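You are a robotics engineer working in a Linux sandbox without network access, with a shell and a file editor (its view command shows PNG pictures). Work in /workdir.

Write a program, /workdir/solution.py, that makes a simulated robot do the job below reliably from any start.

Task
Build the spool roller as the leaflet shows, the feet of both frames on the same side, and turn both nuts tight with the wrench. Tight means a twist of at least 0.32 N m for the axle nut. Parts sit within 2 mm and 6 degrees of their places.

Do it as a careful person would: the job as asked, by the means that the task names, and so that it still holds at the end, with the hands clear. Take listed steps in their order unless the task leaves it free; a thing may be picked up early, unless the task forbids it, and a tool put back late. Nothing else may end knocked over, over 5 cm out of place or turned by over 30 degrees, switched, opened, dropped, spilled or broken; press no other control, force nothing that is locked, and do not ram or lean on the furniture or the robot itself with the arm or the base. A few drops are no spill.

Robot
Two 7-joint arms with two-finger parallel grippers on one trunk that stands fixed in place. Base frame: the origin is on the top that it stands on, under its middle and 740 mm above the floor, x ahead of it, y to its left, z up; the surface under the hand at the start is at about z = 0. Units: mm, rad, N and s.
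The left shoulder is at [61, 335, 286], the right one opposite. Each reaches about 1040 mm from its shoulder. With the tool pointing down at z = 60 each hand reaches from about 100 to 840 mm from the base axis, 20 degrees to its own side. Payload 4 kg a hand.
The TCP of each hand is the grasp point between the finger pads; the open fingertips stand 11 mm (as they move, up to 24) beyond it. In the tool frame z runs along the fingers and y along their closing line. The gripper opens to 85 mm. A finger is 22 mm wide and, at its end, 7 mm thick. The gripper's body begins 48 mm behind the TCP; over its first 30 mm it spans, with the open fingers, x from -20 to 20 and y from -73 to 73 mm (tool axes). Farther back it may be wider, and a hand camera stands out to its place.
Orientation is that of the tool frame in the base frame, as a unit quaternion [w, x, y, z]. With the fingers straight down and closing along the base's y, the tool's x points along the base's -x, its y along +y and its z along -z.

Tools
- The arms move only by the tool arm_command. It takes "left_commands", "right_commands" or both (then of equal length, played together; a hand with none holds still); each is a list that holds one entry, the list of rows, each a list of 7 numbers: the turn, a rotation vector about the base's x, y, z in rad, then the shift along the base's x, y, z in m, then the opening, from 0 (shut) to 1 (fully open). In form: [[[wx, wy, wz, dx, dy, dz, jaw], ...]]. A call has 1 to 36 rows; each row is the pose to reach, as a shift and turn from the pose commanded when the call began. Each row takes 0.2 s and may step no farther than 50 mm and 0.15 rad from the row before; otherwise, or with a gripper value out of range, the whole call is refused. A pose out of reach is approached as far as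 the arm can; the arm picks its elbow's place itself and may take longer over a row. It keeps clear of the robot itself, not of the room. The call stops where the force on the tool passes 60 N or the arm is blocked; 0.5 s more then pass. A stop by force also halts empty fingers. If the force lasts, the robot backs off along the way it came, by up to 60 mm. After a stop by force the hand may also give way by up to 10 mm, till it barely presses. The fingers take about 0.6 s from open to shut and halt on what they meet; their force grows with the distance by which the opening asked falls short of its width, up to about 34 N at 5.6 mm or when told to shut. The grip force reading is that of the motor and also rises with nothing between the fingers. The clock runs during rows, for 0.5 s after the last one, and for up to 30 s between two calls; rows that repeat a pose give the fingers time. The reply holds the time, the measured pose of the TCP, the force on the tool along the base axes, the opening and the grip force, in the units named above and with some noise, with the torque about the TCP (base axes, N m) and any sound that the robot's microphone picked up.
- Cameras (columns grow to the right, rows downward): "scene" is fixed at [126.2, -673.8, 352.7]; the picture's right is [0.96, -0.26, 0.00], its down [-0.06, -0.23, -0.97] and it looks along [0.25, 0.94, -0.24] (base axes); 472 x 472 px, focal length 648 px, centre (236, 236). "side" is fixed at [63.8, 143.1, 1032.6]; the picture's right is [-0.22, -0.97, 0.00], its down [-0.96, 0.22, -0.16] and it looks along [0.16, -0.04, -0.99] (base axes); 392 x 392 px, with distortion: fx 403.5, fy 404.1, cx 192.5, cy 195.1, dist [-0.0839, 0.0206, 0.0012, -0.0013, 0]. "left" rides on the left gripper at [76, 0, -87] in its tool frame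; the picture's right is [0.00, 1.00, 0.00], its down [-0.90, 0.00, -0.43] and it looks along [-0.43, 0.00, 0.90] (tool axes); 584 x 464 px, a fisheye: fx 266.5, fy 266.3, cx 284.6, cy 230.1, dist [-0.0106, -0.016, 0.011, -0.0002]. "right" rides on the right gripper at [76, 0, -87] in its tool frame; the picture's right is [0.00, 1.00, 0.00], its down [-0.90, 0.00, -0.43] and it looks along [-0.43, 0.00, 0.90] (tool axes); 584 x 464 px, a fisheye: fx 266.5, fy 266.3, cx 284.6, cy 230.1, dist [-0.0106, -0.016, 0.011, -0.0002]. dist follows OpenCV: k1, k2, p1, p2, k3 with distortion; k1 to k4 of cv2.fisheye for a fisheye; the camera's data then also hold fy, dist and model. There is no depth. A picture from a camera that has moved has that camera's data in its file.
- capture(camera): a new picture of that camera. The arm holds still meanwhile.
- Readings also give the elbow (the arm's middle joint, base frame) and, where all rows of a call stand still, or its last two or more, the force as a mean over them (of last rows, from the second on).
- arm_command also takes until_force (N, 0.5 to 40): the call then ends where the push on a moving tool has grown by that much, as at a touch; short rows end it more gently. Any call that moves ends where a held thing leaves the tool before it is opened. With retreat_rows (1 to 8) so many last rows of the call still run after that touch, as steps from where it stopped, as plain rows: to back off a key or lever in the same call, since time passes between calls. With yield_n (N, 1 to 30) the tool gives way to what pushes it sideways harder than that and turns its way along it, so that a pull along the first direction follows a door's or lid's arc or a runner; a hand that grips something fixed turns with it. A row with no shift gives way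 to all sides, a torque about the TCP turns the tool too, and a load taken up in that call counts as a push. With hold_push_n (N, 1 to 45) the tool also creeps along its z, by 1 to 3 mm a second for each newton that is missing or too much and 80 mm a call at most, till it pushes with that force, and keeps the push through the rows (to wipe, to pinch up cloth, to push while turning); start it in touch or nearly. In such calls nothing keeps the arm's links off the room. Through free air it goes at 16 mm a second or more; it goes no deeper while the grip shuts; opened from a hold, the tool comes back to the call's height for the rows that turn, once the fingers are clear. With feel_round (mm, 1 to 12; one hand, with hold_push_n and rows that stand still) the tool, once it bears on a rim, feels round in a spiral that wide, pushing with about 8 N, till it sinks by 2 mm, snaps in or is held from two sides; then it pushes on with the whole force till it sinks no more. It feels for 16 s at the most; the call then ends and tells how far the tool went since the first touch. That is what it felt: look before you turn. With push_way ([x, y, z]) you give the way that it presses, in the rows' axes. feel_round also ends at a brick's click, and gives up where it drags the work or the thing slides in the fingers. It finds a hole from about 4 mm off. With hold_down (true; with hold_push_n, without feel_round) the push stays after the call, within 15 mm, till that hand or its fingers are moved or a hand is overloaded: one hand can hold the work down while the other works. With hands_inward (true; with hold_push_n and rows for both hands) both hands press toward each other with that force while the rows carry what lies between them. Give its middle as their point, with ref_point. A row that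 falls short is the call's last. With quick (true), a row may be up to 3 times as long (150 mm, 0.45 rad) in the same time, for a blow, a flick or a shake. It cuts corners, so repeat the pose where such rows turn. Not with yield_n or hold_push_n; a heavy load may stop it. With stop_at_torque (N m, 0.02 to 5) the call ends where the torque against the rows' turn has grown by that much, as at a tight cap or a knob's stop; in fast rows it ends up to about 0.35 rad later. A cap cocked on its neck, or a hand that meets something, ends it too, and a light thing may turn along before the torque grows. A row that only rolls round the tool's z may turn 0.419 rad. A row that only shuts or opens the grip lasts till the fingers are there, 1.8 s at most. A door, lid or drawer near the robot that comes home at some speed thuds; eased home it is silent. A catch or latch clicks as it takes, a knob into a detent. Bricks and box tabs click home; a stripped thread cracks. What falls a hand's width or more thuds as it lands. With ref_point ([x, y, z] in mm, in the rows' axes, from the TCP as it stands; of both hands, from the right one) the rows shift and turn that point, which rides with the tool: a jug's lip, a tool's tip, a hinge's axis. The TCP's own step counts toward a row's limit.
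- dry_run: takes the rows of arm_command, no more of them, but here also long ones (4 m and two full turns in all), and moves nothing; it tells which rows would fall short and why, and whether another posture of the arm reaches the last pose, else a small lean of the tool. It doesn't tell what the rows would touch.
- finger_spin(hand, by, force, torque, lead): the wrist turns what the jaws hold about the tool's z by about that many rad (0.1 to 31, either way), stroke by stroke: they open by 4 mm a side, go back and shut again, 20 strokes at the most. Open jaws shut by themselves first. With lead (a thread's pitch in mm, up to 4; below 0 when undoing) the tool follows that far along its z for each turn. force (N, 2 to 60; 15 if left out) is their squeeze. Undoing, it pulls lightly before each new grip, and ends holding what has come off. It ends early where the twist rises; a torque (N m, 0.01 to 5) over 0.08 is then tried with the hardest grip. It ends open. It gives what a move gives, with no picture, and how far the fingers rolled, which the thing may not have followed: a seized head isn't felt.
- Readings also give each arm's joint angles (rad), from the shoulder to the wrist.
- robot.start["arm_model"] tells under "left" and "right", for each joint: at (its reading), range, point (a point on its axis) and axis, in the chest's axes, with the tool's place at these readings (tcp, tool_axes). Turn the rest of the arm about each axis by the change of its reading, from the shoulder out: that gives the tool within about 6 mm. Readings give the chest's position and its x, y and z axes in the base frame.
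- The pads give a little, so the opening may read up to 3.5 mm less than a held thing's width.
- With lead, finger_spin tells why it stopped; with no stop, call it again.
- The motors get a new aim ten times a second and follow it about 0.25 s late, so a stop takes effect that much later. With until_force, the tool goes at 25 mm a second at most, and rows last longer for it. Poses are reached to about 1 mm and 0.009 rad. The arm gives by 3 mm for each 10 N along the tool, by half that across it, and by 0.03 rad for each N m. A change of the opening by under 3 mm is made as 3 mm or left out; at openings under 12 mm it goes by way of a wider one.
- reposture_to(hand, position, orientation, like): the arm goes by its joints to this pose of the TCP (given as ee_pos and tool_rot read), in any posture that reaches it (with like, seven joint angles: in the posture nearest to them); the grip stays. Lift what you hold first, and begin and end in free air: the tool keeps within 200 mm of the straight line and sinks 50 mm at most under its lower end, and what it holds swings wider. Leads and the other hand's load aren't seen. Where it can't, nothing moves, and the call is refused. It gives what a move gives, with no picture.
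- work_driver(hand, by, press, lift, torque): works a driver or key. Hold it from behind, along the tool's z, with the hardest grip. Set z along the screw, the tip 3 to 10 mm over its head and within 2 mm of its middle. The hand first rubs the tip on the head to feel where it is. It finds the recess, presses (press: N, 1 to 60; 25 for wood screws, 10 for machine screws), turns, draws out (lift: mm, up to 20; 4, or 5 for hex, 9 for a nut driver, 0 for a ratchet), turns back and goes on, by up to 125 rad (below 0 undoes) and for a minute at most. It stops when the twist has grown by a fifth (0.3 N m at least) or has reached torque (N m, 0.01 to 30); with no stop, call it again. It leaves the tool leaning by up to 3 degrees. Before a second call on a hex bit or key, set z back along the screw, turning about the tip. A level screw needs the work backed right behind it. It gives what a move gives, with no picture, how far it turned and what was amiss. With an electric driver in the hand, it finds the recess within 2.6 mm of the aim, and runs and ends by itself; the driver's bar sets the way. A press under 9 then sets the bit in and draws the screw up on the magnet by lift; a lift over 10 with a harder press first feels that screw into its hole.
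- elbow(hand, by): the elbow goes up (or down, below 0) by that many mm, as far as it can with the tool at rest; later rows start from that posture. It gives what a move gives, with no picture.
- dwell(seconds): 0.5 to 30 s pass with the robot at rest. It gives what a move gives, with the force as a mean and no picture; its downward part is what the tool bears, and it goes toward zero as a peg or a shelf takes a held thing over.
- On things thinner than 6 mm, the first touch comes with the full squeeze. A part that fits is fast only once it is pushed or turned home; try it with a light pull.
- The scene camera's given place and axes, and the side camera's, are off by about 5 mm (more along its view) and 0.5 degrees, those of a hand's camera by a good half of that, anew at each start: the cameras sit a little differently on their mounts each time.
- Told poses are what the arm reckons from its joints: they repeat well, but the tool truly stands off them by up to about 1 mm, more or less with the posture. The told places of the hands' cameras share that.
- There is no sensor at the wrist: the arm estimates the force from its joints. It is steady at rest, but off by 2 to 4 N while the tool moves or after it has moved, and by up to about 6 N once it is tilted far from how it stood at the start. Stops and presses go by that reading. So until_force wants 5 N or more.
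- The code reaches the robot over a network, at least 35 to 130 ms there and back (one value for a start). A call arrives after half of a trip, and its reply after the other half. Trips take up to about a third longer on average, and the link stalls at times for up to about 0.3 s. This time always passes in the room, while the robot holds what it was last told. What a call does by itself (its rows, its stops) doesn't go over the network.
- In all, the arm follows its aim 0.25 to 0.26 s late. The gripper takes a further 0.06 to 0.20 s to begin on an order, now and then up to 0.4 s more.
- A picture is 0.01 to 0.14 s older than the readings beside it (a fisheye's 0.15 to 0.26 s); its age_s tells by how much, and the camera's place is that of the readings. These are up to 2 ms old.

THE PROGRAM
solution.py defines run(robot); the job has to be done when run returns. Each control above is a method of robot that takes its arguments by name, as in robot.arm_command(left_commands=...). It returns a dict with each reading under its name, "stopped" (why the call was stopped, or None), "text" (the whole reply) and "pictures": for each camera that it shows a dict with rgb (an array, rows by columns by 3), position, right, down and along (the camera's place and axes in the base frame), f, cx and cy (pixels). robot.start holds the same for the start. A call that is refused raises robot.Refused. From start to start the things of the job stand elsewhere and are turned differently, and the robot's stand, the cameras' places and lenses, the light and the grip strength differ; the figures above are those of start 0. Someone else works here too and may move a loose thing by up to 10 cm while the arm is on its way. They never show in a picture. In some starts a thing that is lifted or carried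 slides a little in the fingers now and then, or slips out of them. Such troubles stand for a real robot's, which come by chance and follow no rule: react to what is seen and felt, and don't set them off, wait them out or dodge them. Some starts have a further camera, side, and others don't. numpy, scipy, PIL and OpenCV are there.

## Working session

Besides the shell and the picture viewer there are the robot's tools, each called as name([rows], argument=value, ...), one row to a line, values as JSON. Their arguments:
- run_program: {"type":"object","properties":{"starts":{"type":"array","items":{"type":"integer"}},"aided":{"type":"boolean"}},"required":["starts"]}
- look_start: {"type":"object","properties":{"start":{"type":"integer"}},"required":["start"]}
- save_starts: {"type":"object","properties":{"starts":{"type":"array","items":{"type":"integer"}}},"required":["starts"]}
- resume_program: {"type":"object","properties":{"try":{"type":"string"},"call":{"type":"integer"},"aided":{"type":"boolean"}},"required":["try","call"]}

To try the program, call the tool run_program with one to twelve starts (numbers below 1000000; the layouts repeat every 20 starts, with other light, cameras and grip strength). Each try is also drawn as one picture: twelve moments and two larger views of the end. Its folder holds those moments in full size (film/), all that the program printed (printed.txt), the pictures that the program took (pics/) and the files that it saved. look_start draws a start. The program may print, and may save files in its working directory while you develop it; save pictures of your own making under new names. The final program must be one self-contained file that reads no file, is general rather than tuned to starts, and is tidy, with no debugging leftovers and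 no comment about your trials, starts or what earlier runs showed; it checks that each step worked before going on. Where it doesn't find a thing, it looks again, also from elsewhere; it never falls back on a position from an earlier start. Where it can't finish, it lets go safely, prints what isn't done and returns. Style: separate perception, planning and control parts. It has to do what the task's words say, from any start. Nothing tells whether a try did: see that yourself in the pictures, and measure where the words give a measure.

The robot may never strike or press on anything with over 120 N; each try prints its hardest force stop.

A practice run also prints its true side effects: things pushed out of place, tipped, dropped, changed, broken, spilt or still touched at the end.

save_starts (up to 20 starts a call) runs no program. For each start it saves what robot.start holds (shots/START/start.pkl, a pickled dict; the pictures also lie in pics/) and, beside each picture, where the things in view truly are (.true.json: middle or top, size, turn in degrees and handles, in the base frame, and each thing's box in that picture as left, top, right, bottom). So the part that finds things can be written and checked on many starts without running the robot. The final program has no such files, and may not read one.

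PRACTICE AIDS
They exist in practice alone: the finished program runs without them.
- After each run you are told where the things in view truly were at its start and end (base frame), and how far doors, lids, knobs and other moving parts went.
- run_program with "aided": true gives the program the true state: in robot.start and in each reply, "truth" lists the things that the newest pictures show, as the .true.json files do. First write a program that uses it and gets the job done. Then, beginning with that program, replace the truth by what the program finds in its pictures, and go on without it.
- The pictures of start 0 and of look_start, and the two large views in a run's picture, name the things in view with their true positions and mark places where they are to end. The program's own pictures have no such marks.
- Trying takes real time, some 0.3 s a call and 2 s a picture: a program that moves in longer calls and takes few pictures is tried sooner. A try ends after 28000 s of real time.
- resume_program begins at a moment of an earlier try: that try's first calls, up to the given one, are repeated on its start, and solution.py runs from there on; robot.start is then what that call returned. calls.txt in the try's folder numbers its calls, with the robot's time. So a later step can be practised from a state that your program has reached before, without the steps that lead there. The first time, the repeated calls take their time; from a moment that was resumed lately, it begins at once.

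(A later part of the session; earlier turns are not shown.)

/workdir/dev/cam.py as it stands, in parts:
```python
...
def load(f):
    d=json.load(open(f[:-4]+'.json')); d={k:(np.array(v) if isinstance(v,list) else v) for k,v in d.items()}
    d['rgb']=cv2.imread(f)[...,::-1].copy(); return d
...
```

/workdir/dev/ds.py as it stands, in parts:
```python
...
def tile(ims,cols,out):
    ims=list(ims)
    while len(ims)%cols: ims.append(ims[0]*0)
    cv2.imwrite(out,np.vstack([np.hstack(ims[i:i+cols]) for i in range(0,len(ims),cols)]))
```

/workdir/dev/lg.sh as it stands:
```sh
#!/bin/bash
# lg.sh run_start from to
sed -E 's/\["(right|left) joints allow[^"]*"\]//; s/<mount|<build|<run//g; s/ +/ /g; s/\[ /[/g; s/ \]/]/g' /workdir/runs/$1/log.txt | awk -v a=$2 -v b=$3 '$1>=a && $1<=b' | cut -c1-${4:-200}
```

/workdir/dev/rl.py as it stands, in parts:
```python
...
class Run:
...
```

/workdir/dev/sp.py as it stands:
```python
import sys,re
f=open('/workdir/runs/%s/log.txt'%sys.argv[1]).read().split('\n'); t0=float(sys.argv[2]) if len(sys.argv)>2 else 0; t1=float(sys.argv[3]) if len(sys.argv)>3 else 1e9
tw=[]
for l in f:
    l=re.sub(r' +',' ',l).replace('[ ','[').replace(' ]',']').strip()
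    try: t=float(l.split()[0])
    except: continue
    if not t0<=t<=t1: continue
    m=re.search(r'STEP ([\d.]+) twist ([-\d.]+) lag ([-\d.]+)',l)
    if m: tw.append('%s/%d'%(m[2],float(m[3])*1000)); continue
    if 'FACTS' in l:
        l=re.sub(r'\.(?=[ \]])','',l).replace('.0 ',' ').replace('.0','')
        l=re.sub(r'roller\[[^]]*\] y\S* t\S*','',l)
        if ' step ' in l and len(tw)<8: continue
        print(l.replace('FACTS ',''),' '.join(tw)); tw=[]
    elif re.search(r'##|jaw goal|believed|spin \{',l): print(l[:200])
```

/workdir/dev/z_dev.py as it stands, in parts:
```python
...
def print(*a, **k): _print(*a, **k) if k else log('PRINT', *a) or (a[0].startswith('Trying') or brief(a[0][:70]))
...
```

```bash
cd /workdir && (python3 dev/sp.py 012_start158 1040; python3 dev/sp.py 012_start160 1080 1200; python3 dev/sp.py 012_start163 1005 1100;  python3 dev/sp.py 012_start163 1320) | sed -E 's/, pivot \[[^]]*\]//' | cut -c1-220
```

```text
1048.2 ## |lspan
1055.8 spanner believed spanner [237.23 -260.25 44.38] up s0.58 truth-est [0.1 1.75 -16.28] tilt 2 -74.7437421554181
1055.8 75 picked nut[305 59 120] y102 t0 nut[305 -41 120] y113 t0 spanner[238 -185 45] y-89 t1 axle[296 9 70] y-90 t0  
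1060.8 jaw goal [304.15 59.26 119.12] -49.357788657653714
1060.8 77 hover nut[305 59 120] y102 t0 nut[305 -41 120] y113 t0 spanner[273 127 145] y-63 t1 axle[296 9 70] y-90 t0  
1067.1 78 stroke start nut[306 60 120] y101 t0 nut[306 -40 120] y113 t0 spanner[272 128 120] y-64 t1 axle[297 10 70] y-90 t0  
1074.7 80 step nut[306 59 120] y86 t0 nut[305 -41 120] y112 t0 spanner[295 134 119] y-82 t1 axle[297 10 70] y-91 t0  -0.05/0 0.12/4 0.07/5 0.15/1 0.17/1 0.07/4 0.03/3 0.17/3
1082.4 83 step nut[307 59 120] y68 t1 nut[306 -41 120] y112 t1 spanner[319 134 120] y-100 t1 axle[297 9 70] y-91 t1  0.27/2 0.19/4 0.15/3 0.07/3 0.03/6 0.23/4 0.19/4 0.14/2
1088.3 89 unloaded nut[307 59 121] y58 t1 nut[306 -41 120] y112 t1 spanner[325 132 120] y-105 t1 axle[297 9 71] y-91 t1  0.34/6 0.42/10 0.50/13 0.51/13 0.61/11
1088.3 ## TIGHT0.61@0.84
1091.2 90 after tighten nut[306 59 120] y58 t0 nut[304 -41 120] y112 t0 spanner[325 149 149] y-105 t1 axle[296 10 70] y-91 t0  
1099.1 jaw goal [304.65 -40.22 119.12] 81.8706388861071
1099.1 92 hover nut[306 59 120] y58 t0 nut[304 -41 120] y112 t0 spanner[275 -111 145] y69 t1 axle[296 10 70] y-91 t0  
1105.4 93 stroke start nut[305 69 120] y58 t2 nut[304 -31 124] y137 t2 spanner[274 -113 122] y67 t1 axle[295 17 72] y-91 t2  
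1113 95 step nut[308 69 121] y58 t2 nut[308 -31 124] y124 t2 spanner[253 -99 121] y49 t1 axle[297 18 72] y-90 t2  0.07/-4 0.11/-2 0.14/-1 0.06/2 0.10/-5 0.15/-2 0.10/-1 0.09/-3
1120.7 97 step nut[311 68 121] y58 t4 nut[311 -32 123] y110 t4 spanner[238 -79 120] y31 t1 axle[299 17 72] y-90 t4  0.03/-3 0.04/-1 0.03/-6 0.14/-5 0.14/-5 0.18/-5 0.19/-3 0.23/-2
1128.3 100 step nut[314 66 121] y58 t6 nut[314 -34 121] y99 t6 spanner[230 -56 119] y12 t1 axle[301 16 72] y-90 t6  0.31/-4 0.15/-2 -0.06/-4 0.09/-4 0.11/-3 0.10/-1 0.17/-2 0.15/0
1133.1 102 unloaded nut[315 66 121] y59 t6 nut[315 -34 121] y98 t6 spanner[229 -47 119] y7 t1 axle[301 16 72] y-90 t6  0.14/4 0.11/4 0.16/6 0.27/6
1133.1 ## flat0.31@1.12
1140 103 stroke start nut[304 69 120] y58 t1 nut[304 -31 122] y92 t1 spanner[274 -113 122] y67 t1 axle[295 18 71] y-90 t1  
1147.8 105 step nut[308 69 121] y59 t2 nut[308 -31 124] y74 t2 spanner[254 -99 120] y49 t2 axle[297 18 72] y-90 t2  0.03/-1 0.07/1 0.16/-1 0.06/0 0.09/4 0.12/1 0.20/2 0.04/1
1155.4 107 step nut[308 68 121] y59 t2 nut[309 -32 122] y73 t2 spanner[239 -77 118] y31 t3 axle[298 17 72] y-90 t2  0.14/-3 0.21/-2 0.19/-3 0.16/1 0.05/-1 0.09/1 0.07/-1 -0.08/6
1163.1 111 step nut[310 66 121] y58 t3 nut[308 -34 121] y61 t3 spanner[230 -55 119] y13 t2 axle[298 16 71] y-91 t3  0.01/5 0.08/-1 0.12/5 0.26/6 0.10/5 0.30/7 0.32/8 0.41/6
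1168 116 unloaded nut[310 66 121] y58 t3 nut[309 -34 121] y53 t3 spanner[229 -47 119] y8 t2 axle[298 16 71] y-90 t3  0.50/14 0.50/12 0.59/16 0.60/14
1168.0 ## flat0.60@1.12
1174.9 117 stroke start nut[303 66 120] y58 t1 nut[303 -34 120] y53 t1 spanner[274 -110 119] y68 t3 axle[294 16 70] y-90 t1  
1182.7 124 step nut[305 70 120] y56 t0 nut[300 -30 120] y42 t0 spanner[255 -97 119] y54 t3 axle[294 20 70] y-93 t0  0.00/8 0.36/17 0.58/15 0.49/18 0.57/17 0.58/19 0.93/30 0.92/34
1186.9 128 unloaded nut[317 68 124] y51 t3 nut[304 -31 121] y38 t3 spanner[253 -95 119] y49 t5 axle[299 21 73] y-97 t3  1.24/13 1.02/2 0.80/4
1186.9 ## TIGHT1.24@0.44
1190.1 129 after tighten nut[311 72 120] y52 t0 nut[299 -28 120] y38 t0 spanner[247 -111 149] y49 t5 axle[296 23 70] y-97 t0  
1202.2 130 laid down nut[311 72 120] y52 t0 nut[299 -28 120] y38 t0 spanner[242 -187 18] y-95 t1 axle[296 23 70] y-97 t0  
1202.2 ## The spool roller is built and both nuts are tight.
1085.5 spanner believed spanner [236.46 -159.66 44.8] up s0.55 truth-est [1.04 1.16 -16.8] tilt 2 -74.60386065277287
1085.5 73 picked nut[304 160 120] y140 t0 nut[305 60 120] y108 t0 spanner[237 -85 45] y-89 t2 axle[296 110 70] y-90 t0  
1092.3 jaw goal [304.43 159.8 118.77] 50.78516345325735
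1092.3 75 hover nut[304 160 120] y140 t0 nut[305 60 120] y108 t0 spanner[243 117 145] y36 t2 axle[296 110 70] y-90 t0  
1098.7 76 stroke start nut[316 171 122] y140 t9 nut[316 72 133] y108 t9 spanner[243 116 122] y36 t2 axle[302 116 79] y-89 t9  
1106.6 78 step nut[314 169 122] y132 t7 nut[313 69 130] y107 t7 spanner[232 138 119] y18 t3 axle[301 115 77] y-90 t7  0.02/-3 -0.06/-4 0.06/-1 0.10/-1 -0.10/3 -0.04/0 0.00/3 0.08/1
1114.5 80 step nut[316 165 122] y113 t7 nut[315 65 127] y107 t7 spanner[229 161 119] y0 t3 axle[302 113 75] y-90 t7  0.03/2 -0.06/0 -0.10/2 0.07/2 0.05/4 0.18/0 0.25/2 0.18/6
1122.4 82 step nut[317 161 121] y95 t7 nut[317 61 122] y107 t7 spanner[233 185 118] y-19 t3 axle[302 111 73] y-90 t7  0.02/0 0.03/2 0.08/5 0.07/1 -0.08/-1 -0.07/3 0.04/-2 0.09/2
1127.5 84 unloaded nut[317 160 121] y88 t6 nut[316 60 121] y107 t6 spanner[237 192 118] y-25 t2 axle[302 110 72] y-90 t6  -0.09/1 0.23/2 0.16/5 0.26/7
1127.5 ## flat0.26@1.12
1134.5 85 stroke start nut[307 167 121] y84 t4 nut[307 67 128] y108 t4 spanner[243 116 119] y36 t3 axle[297 114 75] y-90 t4  
1142.6 91 step nut[309 167 121] y68 t4 nut[308 67 128] y107 t4 spanner[232 137 119] y20 t3 axle[298 114 75] y-91 t4  0.09/2 0.16/6 0.28/7 0.17/10 0.32/11 0.33/14 0.51/12 0.58/19
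1144.8 93 unloaded nut[304 161 120] y67 t1 nut[304 62 122] y107 t1 spanner[235 132 118] y23 t3 axle[296 111 71] y-90 t1  0.60/17
1144.8 ## TIGHT0.60@0.36
1147.8 94 after tighten nut[305 160 120] y67 t0 nut[305 60 120] y108 t0 spanner[221 122 149] y23 t3 axle[296 110 70] y-90 t0  
1151.7 jaw goal [304.56 60.31 118.77] 78.26450416318997
1151.7 96 hover nut[305 160 120] y67 t0 nut[305 60 120] y108 t0 spanner[270 -7 144] y64 t3 axle[296 110 70] y-90 t0  
1158.1 97 stroke start nut[305 171 120] y67 t1 nut[305 71 123] y130 t1 spanner[270 -8 119] y64 t3 axle[296 120 72] y-90 t1  
1166.1 99 step nut[308 171 121] y67 t2 nut[309 71 123] y123 t2 spanner[251 7 118] y45 t3 axle[298 120 72] y-90 t2  0.05/-1 0.08/-5 0.04/-2 -0.03/1 0.05/-2 -0.02/-2 0.16/-4 0.15/-2
1174.2 101 step nut[313 170 121] y67 t5 nut[314 70 122] y113 t5 spanner[237 27 118] y27 t3 axle[300 120 72] y-90 t5  0.10/1 0.06/2 -0.04/-6 -0.13/-4 0.10/-2 0.16/-2 0.11/1 0.05/2
1182.2 103 step nut[317 169 121] y67 t6 nut[317 69 121] y108 t6 spanner[230 51 118] y9 t3 axle[302 119 72] y-90 t6  0.10/3 -0.07/-4 -0.10/-3 0.06/1 0.06/3 0.06/2 0.04/4 0.08/4
1187.2 105 unloaded nut[318 169 121] y67 t7 nut[318 69 121] y108 t7 spanner[230 58 118] y3 t3 axle[303 119 73] y-90 t7  -0.01/2 0.03/4 0.13/4 0.15/4
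1187.2 ## flat0.16@1.12
1194.2 106 stroke start nut[305 172 120] y67 t2 nut[306 72 123] y122 t2 spanner[271 -8 119] y64 t3 axle[296 120 72] y-90 t2  
1007.5 ## |lspan
1015.5 spanner believed spanner [186.7 -211.36 43.9] up s0.63 truth-est [0.1 2.86 -15.9] tilt 2 -75.15968972730857
1015.5 72 picked nut[254 110 120] y140 t0 nut[256 10 120] y141 t0 spanner[188 -136 44] y-89 t2 axle[246 59 70] y-89 t0  
1020.8 jaw goal [254.57 107.89 119.04] -69.97730624563611
1020.8 74 hover nut[254 110 120] y140 t0 nut[256 10 120] y141 t0 spanner[249 184 145] y-84 t2 axle[246 59 70] y-89 t0  
1027.3 75 stroke start nut[261 100 129] y155 t5 nut[260 0 121] y140 t5 spanner[247 185 117] y-84 t10 axle[249 54 76] y-90 t5  
1035.3 77 step nut[257 98 131] y152 t6 nut[257 -2 121] y140 t6 spanner[271 182 116] y-102 t11 axle[247 53 76] y-90 t6  0.10/0 0.10/7 0.08/4 0.17/5 0.05/2 0.04/-3 0.14/5 0.18/9
1043.4 79 step nut[254 98 131] y138 t5 nut[255 -2 122] y140 t5 spanner[294 173 116] y-120 t12 axle[246 53 76] y-90 t5  0.09/1 0.12/6 -0.10/1 0.07/5 0.12/5 0.02/2 0.00/0 0.05/7
1051.3 81 step nut[249 98 132] y129 t6 nut[249 -2 123] y140 t6 spanner[312 157 116] y-139 t11 axle[243 52 77] y-90 t6  0.02/0 0.05/-1 0.16/5 0.12/5 0.17/1 0.06/5 0.07/4 0.10/1
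1056.4 83 unloaded nut[248 99 131] y129 t6 nut[248 -1 123] y140 t6 spanner[317 151 116] y-145 t11 axle[242 53 77] y-90 t6  0.02/3 0.20/3 0.17/-1 0.07/2
1056.4 ## flat0.20@1.12
1063.4 84 stroke start nut[254 107 120] y130 t0 nut[254 7 120] y140 t0 spanner[248 184 116] y-84 t11 axle[245 57 70] y-90 t0  
1071.4 86 step nut[254 107 120] y130 t0 nut[254 7 120] y140 t0 spanner[271 182 116] y-102 t11 axle[245 57 70] y-90 t0  0.04/3 0.03/1 0.01/1 -0.03/5 0.06/2 0.07/2 0.00/8 0.01/7
1079.3 88 step nut[254 107 120] y130 t0 nut[254 7 120] y140 t0 spanner[293 172 115] y-120 t11 axle[245 57 70] y-90 t0  -0.06/6 0.03/6 -0.00/6 -0.18/5 -0.11/2 0.01/0 0.03/5 0.11/5
1087.3 90 step nut[254 107 120] y130 t0 nut[254 7 120] y140 t0 spanner[312 156 116] y-139 t12 axle[245 57 70] y-90 t0  -0.09/4 -0.07/6 -0.20/4 -0.16/3 -0.09/4 -0.05/5 0.05/4 0.01/1
1092.3 92 unloaded nut[254 107 120] y130 t0 nut[254 7 120] y140 t0 spanner[316 151 115] y-145 t12 axle[245 57 70] y-90 t0  0.05/3 0.07/1 0.13/1 0.01/-1
1092.3 ## flat0.13@1.12
1099.4 93 stroke start nut[254 107 120] y130 t0 nut[254 7 120] y140 t0 spanner[248 183 116] y-84 t11 axle[245 57 70] y-90 t0  
1330.5 ## |lspan
1338.6 spanner believed spanner [187.36 -210.95 44.] up s0.59 truth-est [-0.6 2.45 -16.] tilt 2 -74.40817280932114
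1338.6 159 picked nut[254 107 120] y130 t0 nut[254 7 120] y140 t0 spanner[187 -135 44] y-88 t2 axle[245 57 70] y-90 t0  
1344.0 jaw goal [254.44 105.34 119.04] -71.13238857785844
1344 161 hover nut[254 107 120] y130 t0 nut[254 7 120] y140 t0 spanner[249 184 146] y-85 t1 axle[245 57 70] y-90 t0  
1350.1 162 stroke start nut[257 105 120] y130 t1 nut[256 5 120] y139 t1 spanner[246 191 119] y-85 t1 axle[247 55 70] y-90 t1  
1358.2 164 step nut[257 105 120] y128 t1 nut[256 5 120] y139 t1 spanner[274 189 119] y-104 t1 axle[247 55 70] y-91 t1  0.15/6 0.08/4 0.09/4 0.01/3 0.14/3 0.12/6 0.07/4 0.06/1
1366.3 167 step nut[256 105 120] y110 t1 nut[256 5 120] y140 t1 spanner[298 179 119] y-122 t1 axle[246 55 70] y-90 t1  0.04/3 0.09/1 0.12/5 0.13/6 0.20/6 0.27/1 0.24/1 0.31/0
1374.5 170 step nut[256 104 121] y90 t0 nut[255 4 120] y139 t0 spanner[319 161 119] y-140 t1 axle[246 55 70] y-91 t0  0.22/2 0.23/1 0.08/4 0.23/2 0.21/2 0.27/2 0.20/3 0.17/2
1379.5 172 unloaded nut[257 105 120] y82 t1 nut[256 5 120] y139 t1 spanner[325 154 119] y-146 t1 axle[247 55 70] y-91 t1  0.11/4 0.09/0 0.18/7 0.22/7
1379.5 ## flat0.31@1.12
1387.5 173 stroke start nut[257 105 120] y82 t1 nut[256 5 120] y139 t1 spanner[249 182 119] y-85 t1 axle[247 55 70] y-91 t1  
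1394.9 178 unloaded nut[257 105 120] y71 t1 nut[256 5 120] y139 t1 spanner[258 182 119] y-92 t1 axle[247 55 70] y-91 t1  0.19/11 0.19/9 0.39/6 0.46/14 0.57/13 0.68/16
1394.9 ## TIGHT0.68@0.24
1394.9 ## ABORT
```

```bash
cd /workdir && cat > dev/t15.py <<'E'
import sys; sys.path.insert(0,'dev')
from rl import *
ims=[]
for a in sys.argv[2:]:
    st,k=a.split(':'); r=Run('012_start'+st); k=int(k); im=cv2.imread(r.fs[k]); 
    im=cv2.resize(im[0:330,130:450],None,fx=1.5,fy=1.5,interpolation=cv2.INTER_CUBIC); cv2.putText(im,a,(5,20),0,.7,(0,0,255),2); ims.append(im)
tile(ims,4,sys.argv[1])
E
sed -n 20,40p dev/ds.py; python3 - <<'E'
import pickle,glob
for s in (152,154,158,160,162,163):
    print(s,len(pickle.load(open(f'/workdir/runs/012_start{s}/looks.pkl','rb'))),len(glob.glob(f'/workdir/runs/012_start{s}/pics/*.png')))
E
python3 dev/t15.py pics/z1.png 154:80 154:81 152:75 152:76 162:89 162:90 152:94 152:95
```

```text
    for b in bodies:
        e=S['find_edges'](b,view,[o for o in others if o is not b],2)
        for p,q,s in zip(view.project(b.to_world(e.points)),e.found,e.strength):
            cv2.circle(im,tuple(np.round((p+.5)*scale-.5).astype(int)),1,(0,0,255) if s>.5 else (0,0,0),-1)
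    if crop is not None:
        c=((view.project(np.array(crop[0],float))+.5)*scale).astype(int); h=crop[1]
        im=cv2.copyMakeBorder(im,h,h,h,h,0)[max(c[1],0):max(c[1],0)+2*h,max(c[0],0):max(c[0],0)+2*h]
        if im.shape[:2]!=(2*h,2*h): im=np.zeros((2*h,2*h,3),np.uint8)
    return im
def tile(ims,cols,out):
    ims=list(ims)
    while len(ims)%cols: ims.append(ims[0]*0)
    cv2.imwrite(out,np.vstack([np.hstack(ims[i:i+cols]) for i in range(0,len(ims),cols)]))
152 94 143
154 129 133
158 131 135
160 96 132
162 89 152
163 161 183
```

View /workdir/pics/z1.png

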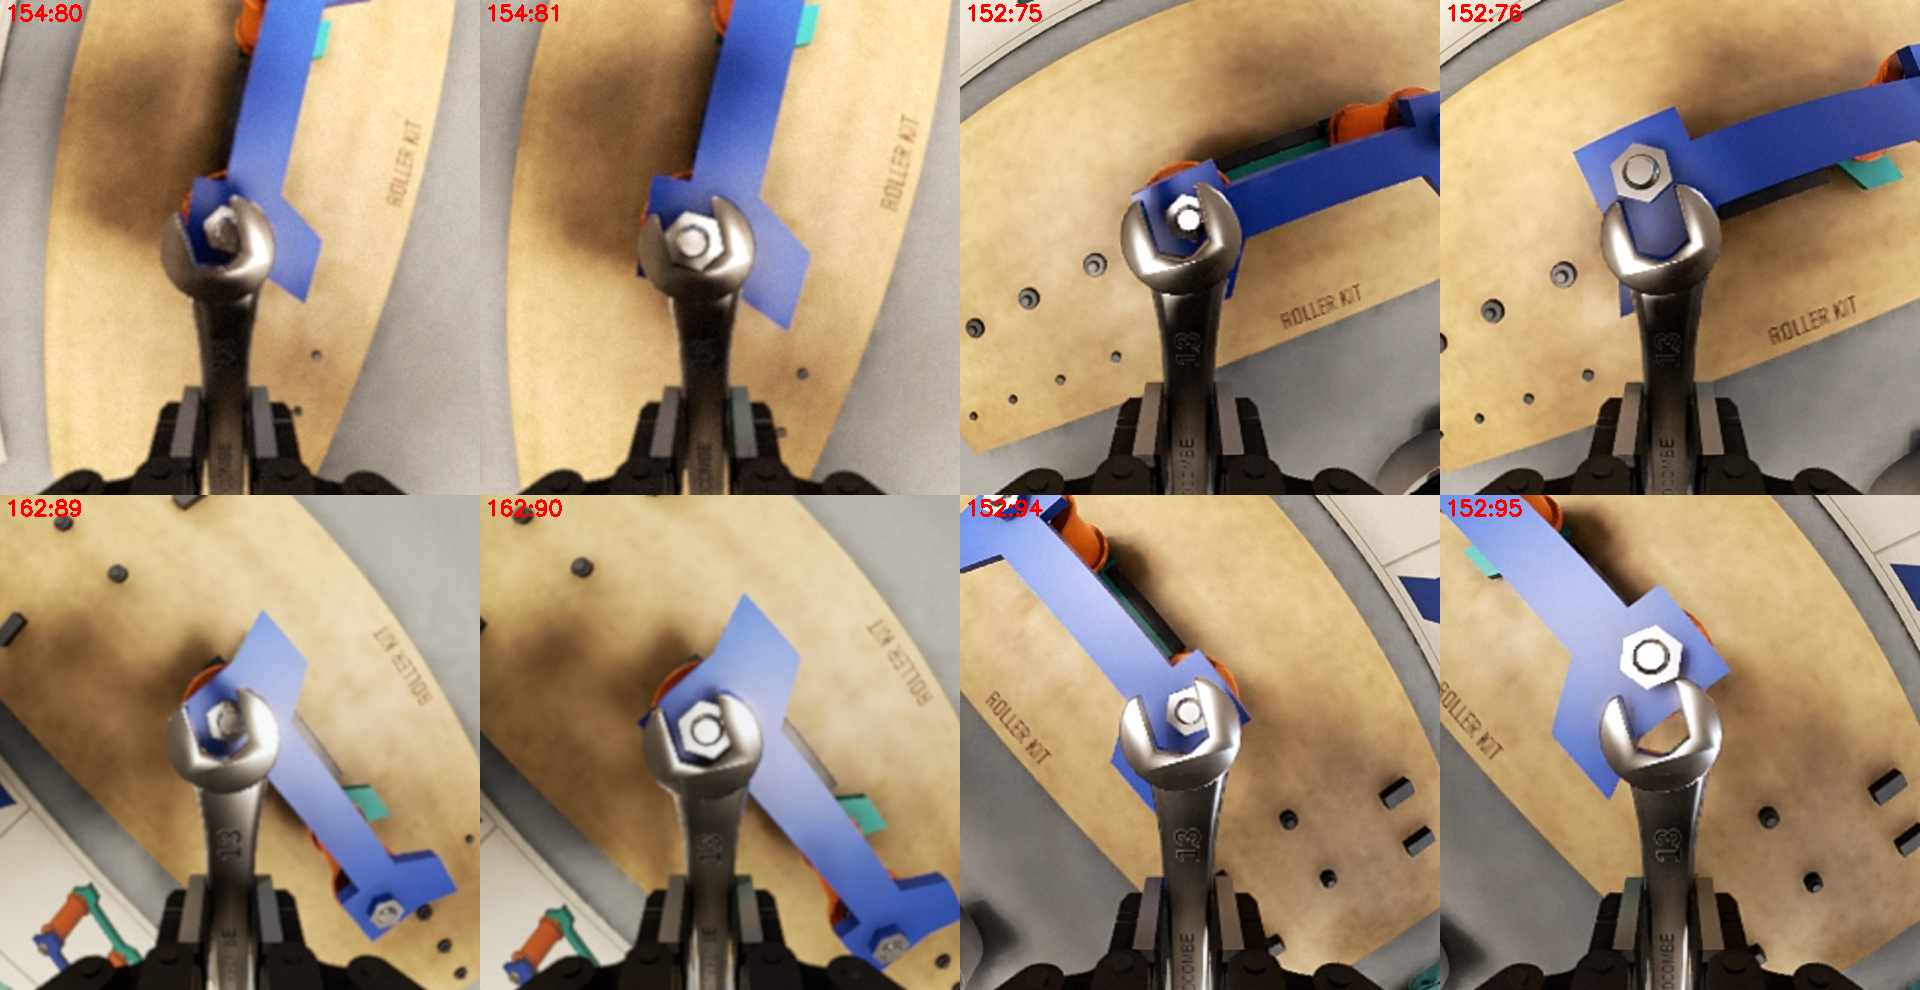

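```bash
cd /workdir && dev/lg.sh 012_start157 100 270 190 | cut -c1-190 | head -75
```

```text
 100.3 r go<rise<pick<take [206. 114. 56.9] y-105.0 t-0.1 r188 d [-0.1 0. 0.4] F [-0.3 -1. -0.3] T [0.21 -0.34 -0.2] w 12.8 W170
 103.5 r travel<hover<thread_on<attempt [304.2 -41. 166.5] y-119.7 t-0.1 r196 d [-0.1 -0.4 -0.] F [0.5 0.1 0.4] T [0.2 -0.1 -0.11] w 12.8 W176
 104.6 r hover<thread_on<attempt [304.1 -40.8 166.4] y-119.7 t-0.1 r196 d [-0.2 -0.2 -0.1] F [0.6 0.1 0.3] T [0.2 -0.1 -0.11] w 12.8 W178
 104.6 look 15
 104.6 refit True axle frame [304.81 9.86 18.36] up s0.92 truth-est [0.19 0.13 -0.36] tilt 0 yaw -90.08
 104.6 in_hand [0.03 0. 22.5] -> [0.03 0. 22.5] spacer [304.17 -40.82 143.9] up s0.74 truth-est [-0.17 0.82 0.1] tilt 0
 105.9 r go<feel_for<thread_on<attempt [304.6 -40.4 155.9] y-119.7 t-0.1 r196 d [-0.1 -0.2 0.4] F [-0.5 -0.4 -0.3] T [0.24 -0.28 0.13] w 12.8 W183
 107.2 r touch<feel_for<thread_on<attempt [305.1 -40.2 150.8] y-119.7 t-0.1 r196 d [0.4 -0. 9.3] F [0.3 0.3 2.8] T [0.09 -0.1 0.] w 12.8 stopped in row 3 (right hand): the force on the tool 
 108.2 r go<rise<feel_for<thread_on [304.9 -39.9 154.1] y-120.1 t0.1 r196 d [-0.2 0.3 0.3] F [-0.2 -1.3 0.3] T [0.3 -0.25 -0.08] w 12.8 W189
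 109.2 r go<feel_for<thread_on<attempt [303.4 -41. 155.4] y-120.1 t0.1 r196 d [-0.7 0.3 -0.1] F [1.7 0.9 0.5] T [-0.05 -0.11 0.01] w 12.8 W191
 111.2 r touch<feel_for<thread_on<attempt [304.2 -41.3 142.] y-120.1 t0.1 r196 d [0.1 -0. 0.5] F [0.5 0.2 1.3] T [0.1 -0.23 -0.03] w 12.8 W196
 111.2 ## PROBEa1.3
 115.3 r touch<thread_on<attempt [304.2 -40.9 84.2] y-120.1 t0.1 r198 d [0.1 0.4 0.2] F [0.4 -1.4 1.9] T [0.24 -0.14 -0.05] w 12.8 W207
 116.3 r nudge<grip<release<thread_on [304.2 -40.9 84.1] y-120.1 t0.1 r198 d [0.1 0.4 0.1] F [0.4 -1.3 2.] T [0.24 -0.14 -0.05] w 22.9 W209
 117.9 r go<rise<clear_axle<thread_on [304.3 -41.1 164.6] y-120.1 t0.2 r195 d [0.2 0.2 0.5] F [0.7 0.5 -1.2] T [0.06 0.02 -0.1] w 22.9 W210
 119.0 r inspect [304.2 -41.2 164.3] y-120.1 t0.1 r195 d [0.1 0.1 0.2] F [0.8 0.5 -1.1] T [0.06 0.02 -0.1] w 22.9 W211
 119.0 look 16
 119.0 refit True axle frame [304.83 9.62 18.36] up s0.91 truth-est [0.17 0.35 -0.36] tilt 0 yaw -90.19
 119.0 height spacer [304.66 -40.38 26.36] up s0.00 truth-est [-0.66 0.38 -0.36] tilt 0
 119.0 ## h2.9
 123.3 r travel<reach_over<push_home<send_home [307.6 -44. 166.3] y-45.1 t34.2 r304 d [-0.3 -0.4 0.1] F [-0.6 1.6 2.3] T [-0.2 -0.45 -0.17] w 22.9 W217
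 125.7 r go<push_home<send_home<attempt [307.6 -43. 73.7] y-45.1 t34.1 r310 d [-0.3 0.6 0.] F [-1.2 0.4 0.2] T [-0.09 -0.43 -0.03] w 22.9 W220
 126.8 r nudge<grip<push_home<send_home [307.5 -43. 73.6] y-45.1 t34.1 r310 d [-0.3 0.4 -0.1] F [-1.3 0.4 0.2] T [-0.08 -0.44 -0.03] w 9.7 W222
 129.0 r press<push<push_home<send_home [307.1 -44.6 55.8] y-45.1 t34.2 r311 d [2.4 2.8 14.1] F [-0.1 0.4 3.8] T [0.09 -0.5 -0.11] w 9.7 stopped in row 8 (right hand): the force on the tool 
 129.0 press ended -0.93
 130.0 r nudge<grip<leave_push<push_home [306.2 -44.8 55.8] y-45.1 t34.2 r311 d [-0.9 -0.2 0.] F [-1.4 0.6 1.6] T [-0.01 -0.52 -0.13] w 21.6 W234
 131.9 r go<rise<clear_axle<leave_push [306.9 -45.5 166.4] y-45.2 t33.9 r303 d [-0.2 -0.9 0.3] F [-1.5 0.3 -0.2] T [-0.07 -0.11 -0.33] w 21.6 W237
 131.9 ## f-0.9
 135.6 r travel<take<fetch<attempt [289.5 127.7 120.] y-14.9 t0.0 r272 d [-0.6 -0. -0.1] F [0. 0.2 0.5] T [-0.17 -0.09 -0.26] w 32.3 W243
 136.8 r take<fetch<attempt [289.5 127.7 120.3] y-14.9 t0.0 r272 d [-0.6 -0. 0.2] F [0. 0.3 0.5] T [-0.18 -0.09 -0.26] w 32.3 W244
 136.8 look 17
 136.8 look_again bearing [290.22 127.94 22.5] up s0.93 truth-est [-0.22 0.06 0.5] tilt 0 moved 0.3
 136.8 ## |rbear
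 136.8 grasp Pose(place=array([290.22, 127.94, 44.15]), yaw=np.float64(6.021385919380437), tilt=np.float64(0.0)) [0. 0. 21.65] 0.0318952902927105
 138.9 r go<pick<take<fetch [289.5 127.7 120.3] y-14.9 t0.0 r272 d [-0.7 -0.2 0.] F [0. 0.2 0.5] T [-0.16 -0.09 -0.27] w 32.3 W249
 142.9 r touch<pick<take<fetch [290.4 127.4 44.] y-14.9 t0.0 r271 d [0.2 -0.5 -0.1] F [-2.1 -1.2 1.5] T [0.35 -0.51 0.06] w 32.3 W252
 144.2 r nudge<grip<pick<take [290.3 127.3 43.8] y-14.9 t0.0 r271 d [0.1 -0.6 -0.3] F [-2.1 -1.1 1.5] T [0.35 -0.52 0.06] w 21.1 W256
 145.6 r go<rise<pick<take [290.1 127.2 59.2] y-14.9 t0.0 r271 d [-0.1 -0.7 -0.6] F [2.6 -0.3 -0.9] T [0.17 0.42 0.02] w 21.1 W259
 148.4 r travel<hover<thread_on<attempt [305.4 59.4 164.9] y-30.0 t-0.2 r266 d [0.2 -0.1 0.1] F [-0.7 2.4 0.7] T [-0.23 -0.31 0.25] w 21.1 W264
 149.5 r hover<thread_on<attempt [305.3 59.4 164.7] y-29.9 t-0.1 r266 d [0.1 -0.1 -0.1] F [-0.7 2.3 0.7] T [-0.22 -0.31 0.24] w 21.1 W266
 149.5 look 18
 149.5 refit True axle frame [305.29 9.6 18.36] up s0.86 truth-est [-0.29 0.37 -0.36] tilt 0 yaw -90.17
 149.5 in_hand [0.25 0. 21.3] -> [0.25 0. 21.3] bearing [305.14 59.51 143.4] up s0.93 truth-est [-0.14 0.49 0.6] tilt 0
 150.9 r go<feel_tip<thread_on<attempt [307.9 63. 154.7] y-29.9 t-0.2 r266 d [-0. -0.4 -0.1] F [-0.3 -0.6 -0.7] T [0.08 -0.11 -0.16] w 21.1 W271
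 152.8 r touch<feel_tip<thread_on<attempt [308. 63.4 150.6] y-29.9 t-0.1 r266 d [0.1 0. 5.8] F [0.5 -0.1 0.8] T [0.19 -0.02 0.11] w 21.1 stopped in row 6 (right hand): the force on the tool 
 153.8 r go<rise<feel_tip<thread_on [308.4 63.4 153.7] y-29.9 t-0.1 r266 d [0.4 0. 0.1] F [1.2 1.5 0.6] T [-0.07 0.08 -0.05] w 21.1 W280
 153.8 feel_tip -0.20
 154.8 r go<feel_for<thread_on<attempt [305.4 58.9 154.] y-29.9 t-0.1 r266 d [-0.3 -0.6 0.4] F [0.2 0.4 -0.6] T [-0.08 -0.09 -0.02] w 21.1 W283
 156.5 r touch<feel_for<thread_on<attempt [305.2 59.8 151.2] y-29.9 t-0.1 r265 d [-0.5 0.3 5.4] F [1.7 -0.4 0.6] T [0.06 0.23 -0.02] w 21.1 stopped in row 5 (right hand): the force on the to
 157.5 r go<rise<feel_for<thread_on [305.2 59.6 153.8] y-30.0 t-0.1 r265 d [0. -0.2 -0.4] F [0. -0.7 -2.7] T [-0.02 -0.12 -0.05] w 21.1 W294
 158.6 r go<feel_for<thread_on<attempt [307. 58.8 153.2] y-29.9 t-0.1 r266 d [0.2 -0. -0.4] F [-1. 0.7 -1.7] T [-0.12 -0.11 0.04] w 21.1 W298
 160.3 r touch<feel_for<thread_on<attempt [307. 59.7 151.4] y-30.4 t0.2 r265 d [0.2 0.9 5.6] F [-0.6 -0.1 1.2] T [0.09 -0.14 0.23] w 21.1 stopped in row 6 (right hand): the force on the tool
 161.4 r go<rise<feel_for<thread_on [307. 58.8 153.9] y-29.9 t0.2 r266 d [0. -0.9 -0.5] F [0. 0.3 -2.7] T [0.02 -0.1 0.02] w 21.1 W314
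 162.4 r go<feel_for<thread_on<attempt [304.6 59.5 153.4] y-30.0 t0.2 r266 d [0.1 -0.6 -0.2] F [0.2 -1.7 -1.8] T [0.29 -0.21 -0.1] w 21.1 W319
 164.3 r touch<feel_for<thread_on<attempt [305.1 59.9 150.8] y-29.9 t-0.1 r265 d [0.6 -0.2 5.] F [-1.5 1.3 -2.1] T [-0.29 -0.08 -0.06] w 21.1 stopped in row 6 (right hand): the force on the 
 165.4 r go<rise<feel_for<thread_on [305. 59.5 153.6] y-30.0 t-0.1 r265 d [-0.1 -0.4 -0.2] F [0.7 -0.4 -2.6] T [-0.03 0.24 -0.06] w 21.1 W337
 166.4 r go<feel_for<thread_on<attempt [305.9 59.8 153.9] y-29.9 t-0.2 r265 d [-0.9 -0.3 0.3] F [-1.6 0.8 -2.1] T [-0.18 -0.15 0.01] w 21.1 W342
 168.3 r touch<feel_for<thread_on<attempt [306.8 60.2 150.4] y-29.9 t-0.1 r265 d [0. 0.1 4.6] F [-0.6 -0.6 -0.5] T [-0.02 -0.13 0.06] w 21.1 stopped in row 6 (right hand): the force on the t
 169.4 r go<rise<feel_for<thread_on [306.7 60.2 152.7] y-29.9 t-0.1 r265 d [-0.1 0. -0.7] F [-1.2 -0.2 -2.1] T [-0.18 -0.3 -0.1] w 21.1 W357
 170.4 r go<feel_for<thread_on<attempt [304.7 58.9 153.8] y-30.0 t0.2 r266 d [0.2 0.1 0.2] F [0.8 -3.6 -0.1] T [0.44 0.08 -0.02] w 21.1 W363
 172.4 r touch<feel_for<thread_on<attempt [304.9 59.4 150.1] y-29.9 t0.2 r265 d [0.4 0.6 4.3] F [0.2 -1.7 0.8] T [0.4 -0.12 -0.03] w 21.1 stopped in row 6 (right hand): the force on the tool
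 173.5 r go<rise<feel_for<thread_on [303.9 58.8 152.7] y-30.0 t0.1 r265 d [-1. -0.6 -0.4] F [-0.5 -1.3 0.] T [0.16 -0.12 -0.03] w 21.1 W378
 174.5 r go<feel_for<thread_on<attempt [305.4 60.3 153.5] y-29.9 t-0.1 r265 d [-0.3 -0.5 -0.1] F [-1.1 -0.8 -2.6] T [0.19 -0.38 0.01] w 21.1 W384
 176.4 r touch<feel_for<thread_on<attempt [305.6 60.2 150.] y-30.0 t-0.1 r265 d [-0.1 -0.6 4.2] F [-1.3 -0.8 0.5] T [0.11 -0.33 0.11] w 21.1 stopped in row 6 (right hand): the force on the t
 177.5 r go<rise<feel_for<thread_on [305.5 60. 152.6] y-30.0 t-0.2 r265 d [-0.1 -0.2 -0.4] F [-1.3 -1.8 -3.8] T [0.24 -0.34 -0.07] w 21.1 W398
 178.5 r go<feel_for<thread_on<attempt [305.2 58.5 153.6] y-30.0 t0.3 r265 d [-0.5 0.3 0.] F [-0.3 -0.3 -2.1] T [0.06 -0.27 -0.15] w 21.1 W403
 180.5 r touch<feel_for<thread_on<attempt [305.7 59.4 150.4] y-30.0 t0.3 r265 d [0. 1.2 4.6] F [0.1 -0.5 0.3] T [0.18 -0.07 -0.13] w 21.1 stopped in row 6 (right hand): the force on the tool
 181.5 r go<rise<feel_for<thread_on [305.9 58. 152.9] y-30.0 t0.3 r265 d [0.2 -1.4 -0.5] F [-0.7 -1.4 -3.5] T [0.17 -0.19 -0.07] w 21.1 W419
 182.5 r go<feel_for<thread_on<attempt [307.1 57.7 153.4] y-29.9 t-0.2 r265 d [-0.8 -0.5 -0.2] F [-1.3 -0.7 -2.3] T [0.12 -0.33 -0.14] w 21.1 W424
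 184.3 r touch<feel_for<thread_on<attempt [307.6 59.1 150.8] y-30.1 t-0.1 r265 d [-0.3 0.9 5.] F [-1.5 0. 1.1] T [0.39 -0.28 -0.09] w 21.1 stopped in row 6 (right hand): the force on the too
 185.4 r go<rise<feel_for<thread_on [308.3 57. 152.9] y-30.1 t-0.1 r265 d [0.7 -2.1 -0.9] F [-0.1 1.2 -1.] T [-0.01 -0.05 -0.13] w 21.1 W441
 186.4 r go<rise<feel_for<thread_on [307.1 59.5 154.4] y-30.3 t0.2 r265 d [-0.5 0.4 0.6] F [-0.6 -1. -2.3] T [0.21 -0.45 -0.07] w 21.1 W447
 187.4 r go<feel_for<thread_on<attempt [307.8 60. 153.7] y-30.3 t0.2 r265 d [-0.4 0.2 0.1] F [0. -1.6 -1.5] T [0.37 -0.4 -0.1] w 21.1 W453
 189.2 r touch<feel_for<thread_on<attempt [308.1 60.3 150.3] y-30.3 t0.2 r265 d [-0.1 0.5 4.5] F [0.3 -0.8 0.7] T [0.22 0.01 -0.02] w 21.1 stopped in row 6 (right hand): the force on the too
 190.2 r go<rise<feel_for<thread_on [307.8 60. 153.] y-29.7 t-0.2 r265 d [-0.3 -0.3 -0.3] F [-1.1 -1. -3.9] T [0.13 -0.2 -0.13] w 21.1 W464
```

```bash
cd /workdir && dev/lg.sh 012_start156 395 430 330 | head -24; echo; dev/lg.sh 012_start159 470 503 330 | head -24
```

```text
 398.2 r travel<hover<thread_on<attempt [254.7 -89.9 164.1] y-165.1 t-0.1 r142 d [0.3 0.3 -0.6] F [1.3 2.4 0.2] T [-0.25 0.26 0.1] w 21.2 W913
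 399.2 r hover<thread_on<attempt [254.8 -89.8 164.1] y-165.1 t-0.1 r142 d [0.4 0.4 -0.6] F [1.5 2.5 0.4] T [-0.29 0.28 0.1] w 21.2 W915
 399.2 look 38
 399.2 refit True axle frame [254.8 -40.13 17.88] up s0.82 truth-est [0.2 0.07 0.12] tilt 0 yaw -90.37
 399.2 in_hand [0.1 0. 21.2] -> [0.1 0. 21.2] bearing [254.84 -89.78 142.9] up s0.97 truth-est [0.16 -0.22 0.1] tilt 0
 400.5 r go<feel_tip<thread_on<attempt [256. -94.4 155.2] y-165.1 t-0.1 r143 d [0.5 0.1 0.5] F [2.1 0.7 1.] T [-0.05 0.35 0.] w 21.2 W918
 402.2 r touch<feel_tip<thread_on<attempt [255.8 -94.4 150.5] y-165.1 t-0.1 r143 d [0.3 0.1 5.8] F [0.6 0.5 2.3] T [-0.08 0.14 0.05] w 21.2 stopped in row 5 (right hand): the force on the tool changed by as much as was asked; the W924
 403.1 r go<rise<feel_tip<thread_on [255.6 -94.3 153.3] y-165.1 t-0.1 r143 d [-0.2 0.1 -0.2] F [0.4 0.7 0.5] T [-0.05 0.1 -0.01] w 21.2 W928
 403.1 feel_tip -0.20
 404.1 r go<feel_for<thread_on<attempt [253.9 -90.6 153.3] y-165.1 t-0.1 r142 d [-0.5 -0.4 -0.2] F [1.5 -0.8 0.2] T [0.19 0.16 0.01] w 21.2 W929
 406.1 r touch<feel_for<thread_on<attempt [254.1 -90.4 149.3] y-165.1 t-0.1 r142 d [-0.3 -0.2 3.6] F [1.4 -0.3 1.6] T [0.11 0.31 -0.03] w 21.2 stopped in row 6 (right hand): the force on the tool changed by as much as was asked; the W938
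 408.0 r press<thread_on<attempt [253.8 -90.6 140.7] y-164.7 t1.0 r141 d [3.3 4.3 8.9] F [2.8 4.6 20.] T [-0.04 0.01 0.14] w 21.2 W959
 409.2 r press<thread_on<attempt [253.9 -90.7 140.7] y-164.7 t0.2 r141 d [-0.2 -0.3 0.] F [0.7 1.8 2.3] T [-0.03 -0.03 0.07] w 21.2 W970
 409.2 press ended -8.60
 410.4 r nudge<grip<release<thread_on [253.9 -90.7 140.6] y-164.7 t0.2 r141 d [-0.2 -0.3 -0.1] F [0.5 1.3 2.] T [-0.05 -0.02 0.07] w 32.0 W978
 411.4 r go<rise<clear_axle<thread_on [253.9 -89.6 164.2] y-164.7 t0.2 r141 d [-0.2 0.8 0.] F [1.9 0.4 -1.1] T [0.07 0.19 -0.01] w 32.0 W979
 412.4 r inspect [253.8 -89.8 164.] y-164.7 t0.2 r141 d [-0.3 0.6 -0.2] F [1.8 0.4 -1.] T [0.08 0.19 -0.02] w 32.0 W979
 412.4 look 39
 412.4 refit True axle frame [254.83 -40.57 17.88] up s0.79 truth-est [0.17 0.51 0.12] tilt 0 yaw -90.38
 412.4 height bearing [254.49 -90.57 96.38] up s0.00 truth-est [-0.49 -0.43 29.62] tilt 1
 412.4 ## h29.7
 414.8 r travel<reach_over<push_home<send_home [254.9 -90.4 164.2] y-135.1 t0.2 r169 d [0.4 0.2 0.1] F [0.6 1.3 0.1] T [-0.14 0.16 0.03] w 0.0 W983
 417.6 r press<push<push_home<send_home [253.9 -91.1 149.8] y-134.6 t0.2 r169 d [5.6 7.2 29.4] F [0.7 0.7 2.7] T [0.04 0.02 0.03] w 0.0 stopped in row 11 (right hand): the force on the tool changed by as much as was asked; the W1003
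 417.6 press ended -0.60

 472.4 r travel<take<fetch<attempt [181.4 99.2 120.4] y-1.1 t-0.0 r263 d [-0.1 -0.2 0.] F [-0.2 -0.6 1.1] T [0.14 0.13 -0.04] w 22.8 W1098
 473.4 r take<fetch<attempt [181.3 98.8 120.3] y-1.1 t-0.0 r263 d [-0.2 -0.6 -0.1] F [0. -0.2 0.9] T [0.03 0.07 -0.04] w 22.8 W1099
 473.4 look 44
 473.4 look_again spacer [189.89 99.22 6.5] lying s0.59 truth-est [0.11 -0.22 -0.5] tilt 90 moved 0.6
 473.4 ## |rspac*
 473.4 grasp Pose(place=array([180.93, 100.04, 25.89]), yaw=np.float64(-0.09081990546627043), tilt=np.float64(0.0)) [-9. -0. 19.39] 11.70262198136839
 474.9 r go<pick<take<fetch [180.4 99.6 120.] y-5.2 t-0.2 r259 d [-0.5 -0.4 -0.3] F [0. 0.4 0.8] T [-0.03 -0.07 -0.14] w 22.8 W1101
 479.7 r touch<pick<take<fetch [181. 99.8 25.9] y-5.2 t-0.2 r253 d [0.1 -0.2 0.] F [-1. 0.7 1.2] T [0.02 -0.1 -0.01] w 22.8 W1105
 480.7 r nudge<grip<pick<take [181.1 99.9 25.8] y-5.2 t0.1 r254 d [0.2 -0.1 -0.1] F [-1.4 0.5 0.2] T [0.05 -0.19 -0.05] w 12.7 W1107
 482.1 r go<rise<pick<take [180.5 99.7 41.7] y-5.2 t0.1 r255 d [-0.4 -0.3 -0.1] F [-0.9 0.4 -1.9] T [-0.07 -0.13 -0.03] w 12.7 W1109
 488.8 r travel<put<lay_down<fetch [305.4 9.4 168.7] y-167.4 t0.1 r142 d [0.1 -0.4 -0.1] F [-0.1 -0.7 0.5] T [0.11 0.13 -0.08] w 12.0 W1120
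 494.0 r travel<put<lay_down<fetch [363.5 98. 169.2] y-227.3 t58.3 r60 d [-0.4 -17.1 49.7] F [1.3 -1.7 1.8] T [0.1 0.14 -0.05] w 12.0 ['right hand out of reach, approached as far as the arm can: row 23 (row 23: the arm would meet the other arm; short by 17.0 mm and 0.087 rad)', "right joints allow a turn about the tool's z of: [
 494.0 ## [the right arm fell short of its pose]
 494.0 PRINT Trying again: the right arm fell short of its pose.
 495.5 r travel<put<lay_down<free_hand [363.6 97.7 169.3] y-227.5 t58.1 r60 d [-0.3 -17.4 49.8] F [1.3 -1.6 1.9] T [0.09 0.14 -0.05] w 12.0 ['right hand out of reach, approached as far as the arm can: row 1 (row 1: the arm would meet the other arm; short by 18.0 mm and 0.07 rad)', "right joints allow a turn about the tool's z of
 495.5 PRINT Trying again: the right arm fell short of its pose.
 497.0 r travel<put<lay_down<free_hand [363.6 97.7 169.2] y-227.6 t58.2 r60 d [-0.3 -17.4 49.7] F [1.3 -1.6 1.9] T [0.09 0.14 -0.05] w 12.0 ['right hand out of reach, approached as far as the arm can: row 1 (row 1: the arm would meet the other arm; short by 18.0 mm and 0.087 rad)', "right joints allow a turn about the tool's z o
 497.0 PRINT Trying again: the right arm fell short of its pose.
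 498.5 r travel<put<lay_down<free_hand [363.6 97.7 169.2] y-227.6 t58.2 r60 d [-0.3 -17.4 49.7] F [1.3 -1.7 1.9] T [0.1 0.15 -0.04] w 12.0 ['right hand out of reach, approached as far as the arm can: row 1 (row 1: the arm would meet the other arm; short by 18.0 mm and 0.087 rad)', "right joints allow a turn about the tool's z of
 498.5 PRINT Trying again: the right arm fell short of its pose.
 498.5 PRINT Not done: the right arm fell short of its pose.
 498.5 ## Not done: the right arm fell short of its pose.
 500.1 r travel<put<lay_down<withdraw [363.6 97.7 169.2] y-227.6 t58.2 r60 d [-0.3 -17.4 49.7] F [1.3 -1.6 1.8] T [0.08 0.14 -0.05] w 12.0 ['right hand out of reach, approached as far as the arm can: row 1 (row 1: the arm would meet the other arm; short by 18.0 mm and 0.087 rad)', "right joints allow a turn about the tool's z of
 500.1 PRINT While withdrawing: the right arm fell short of its pose.
```

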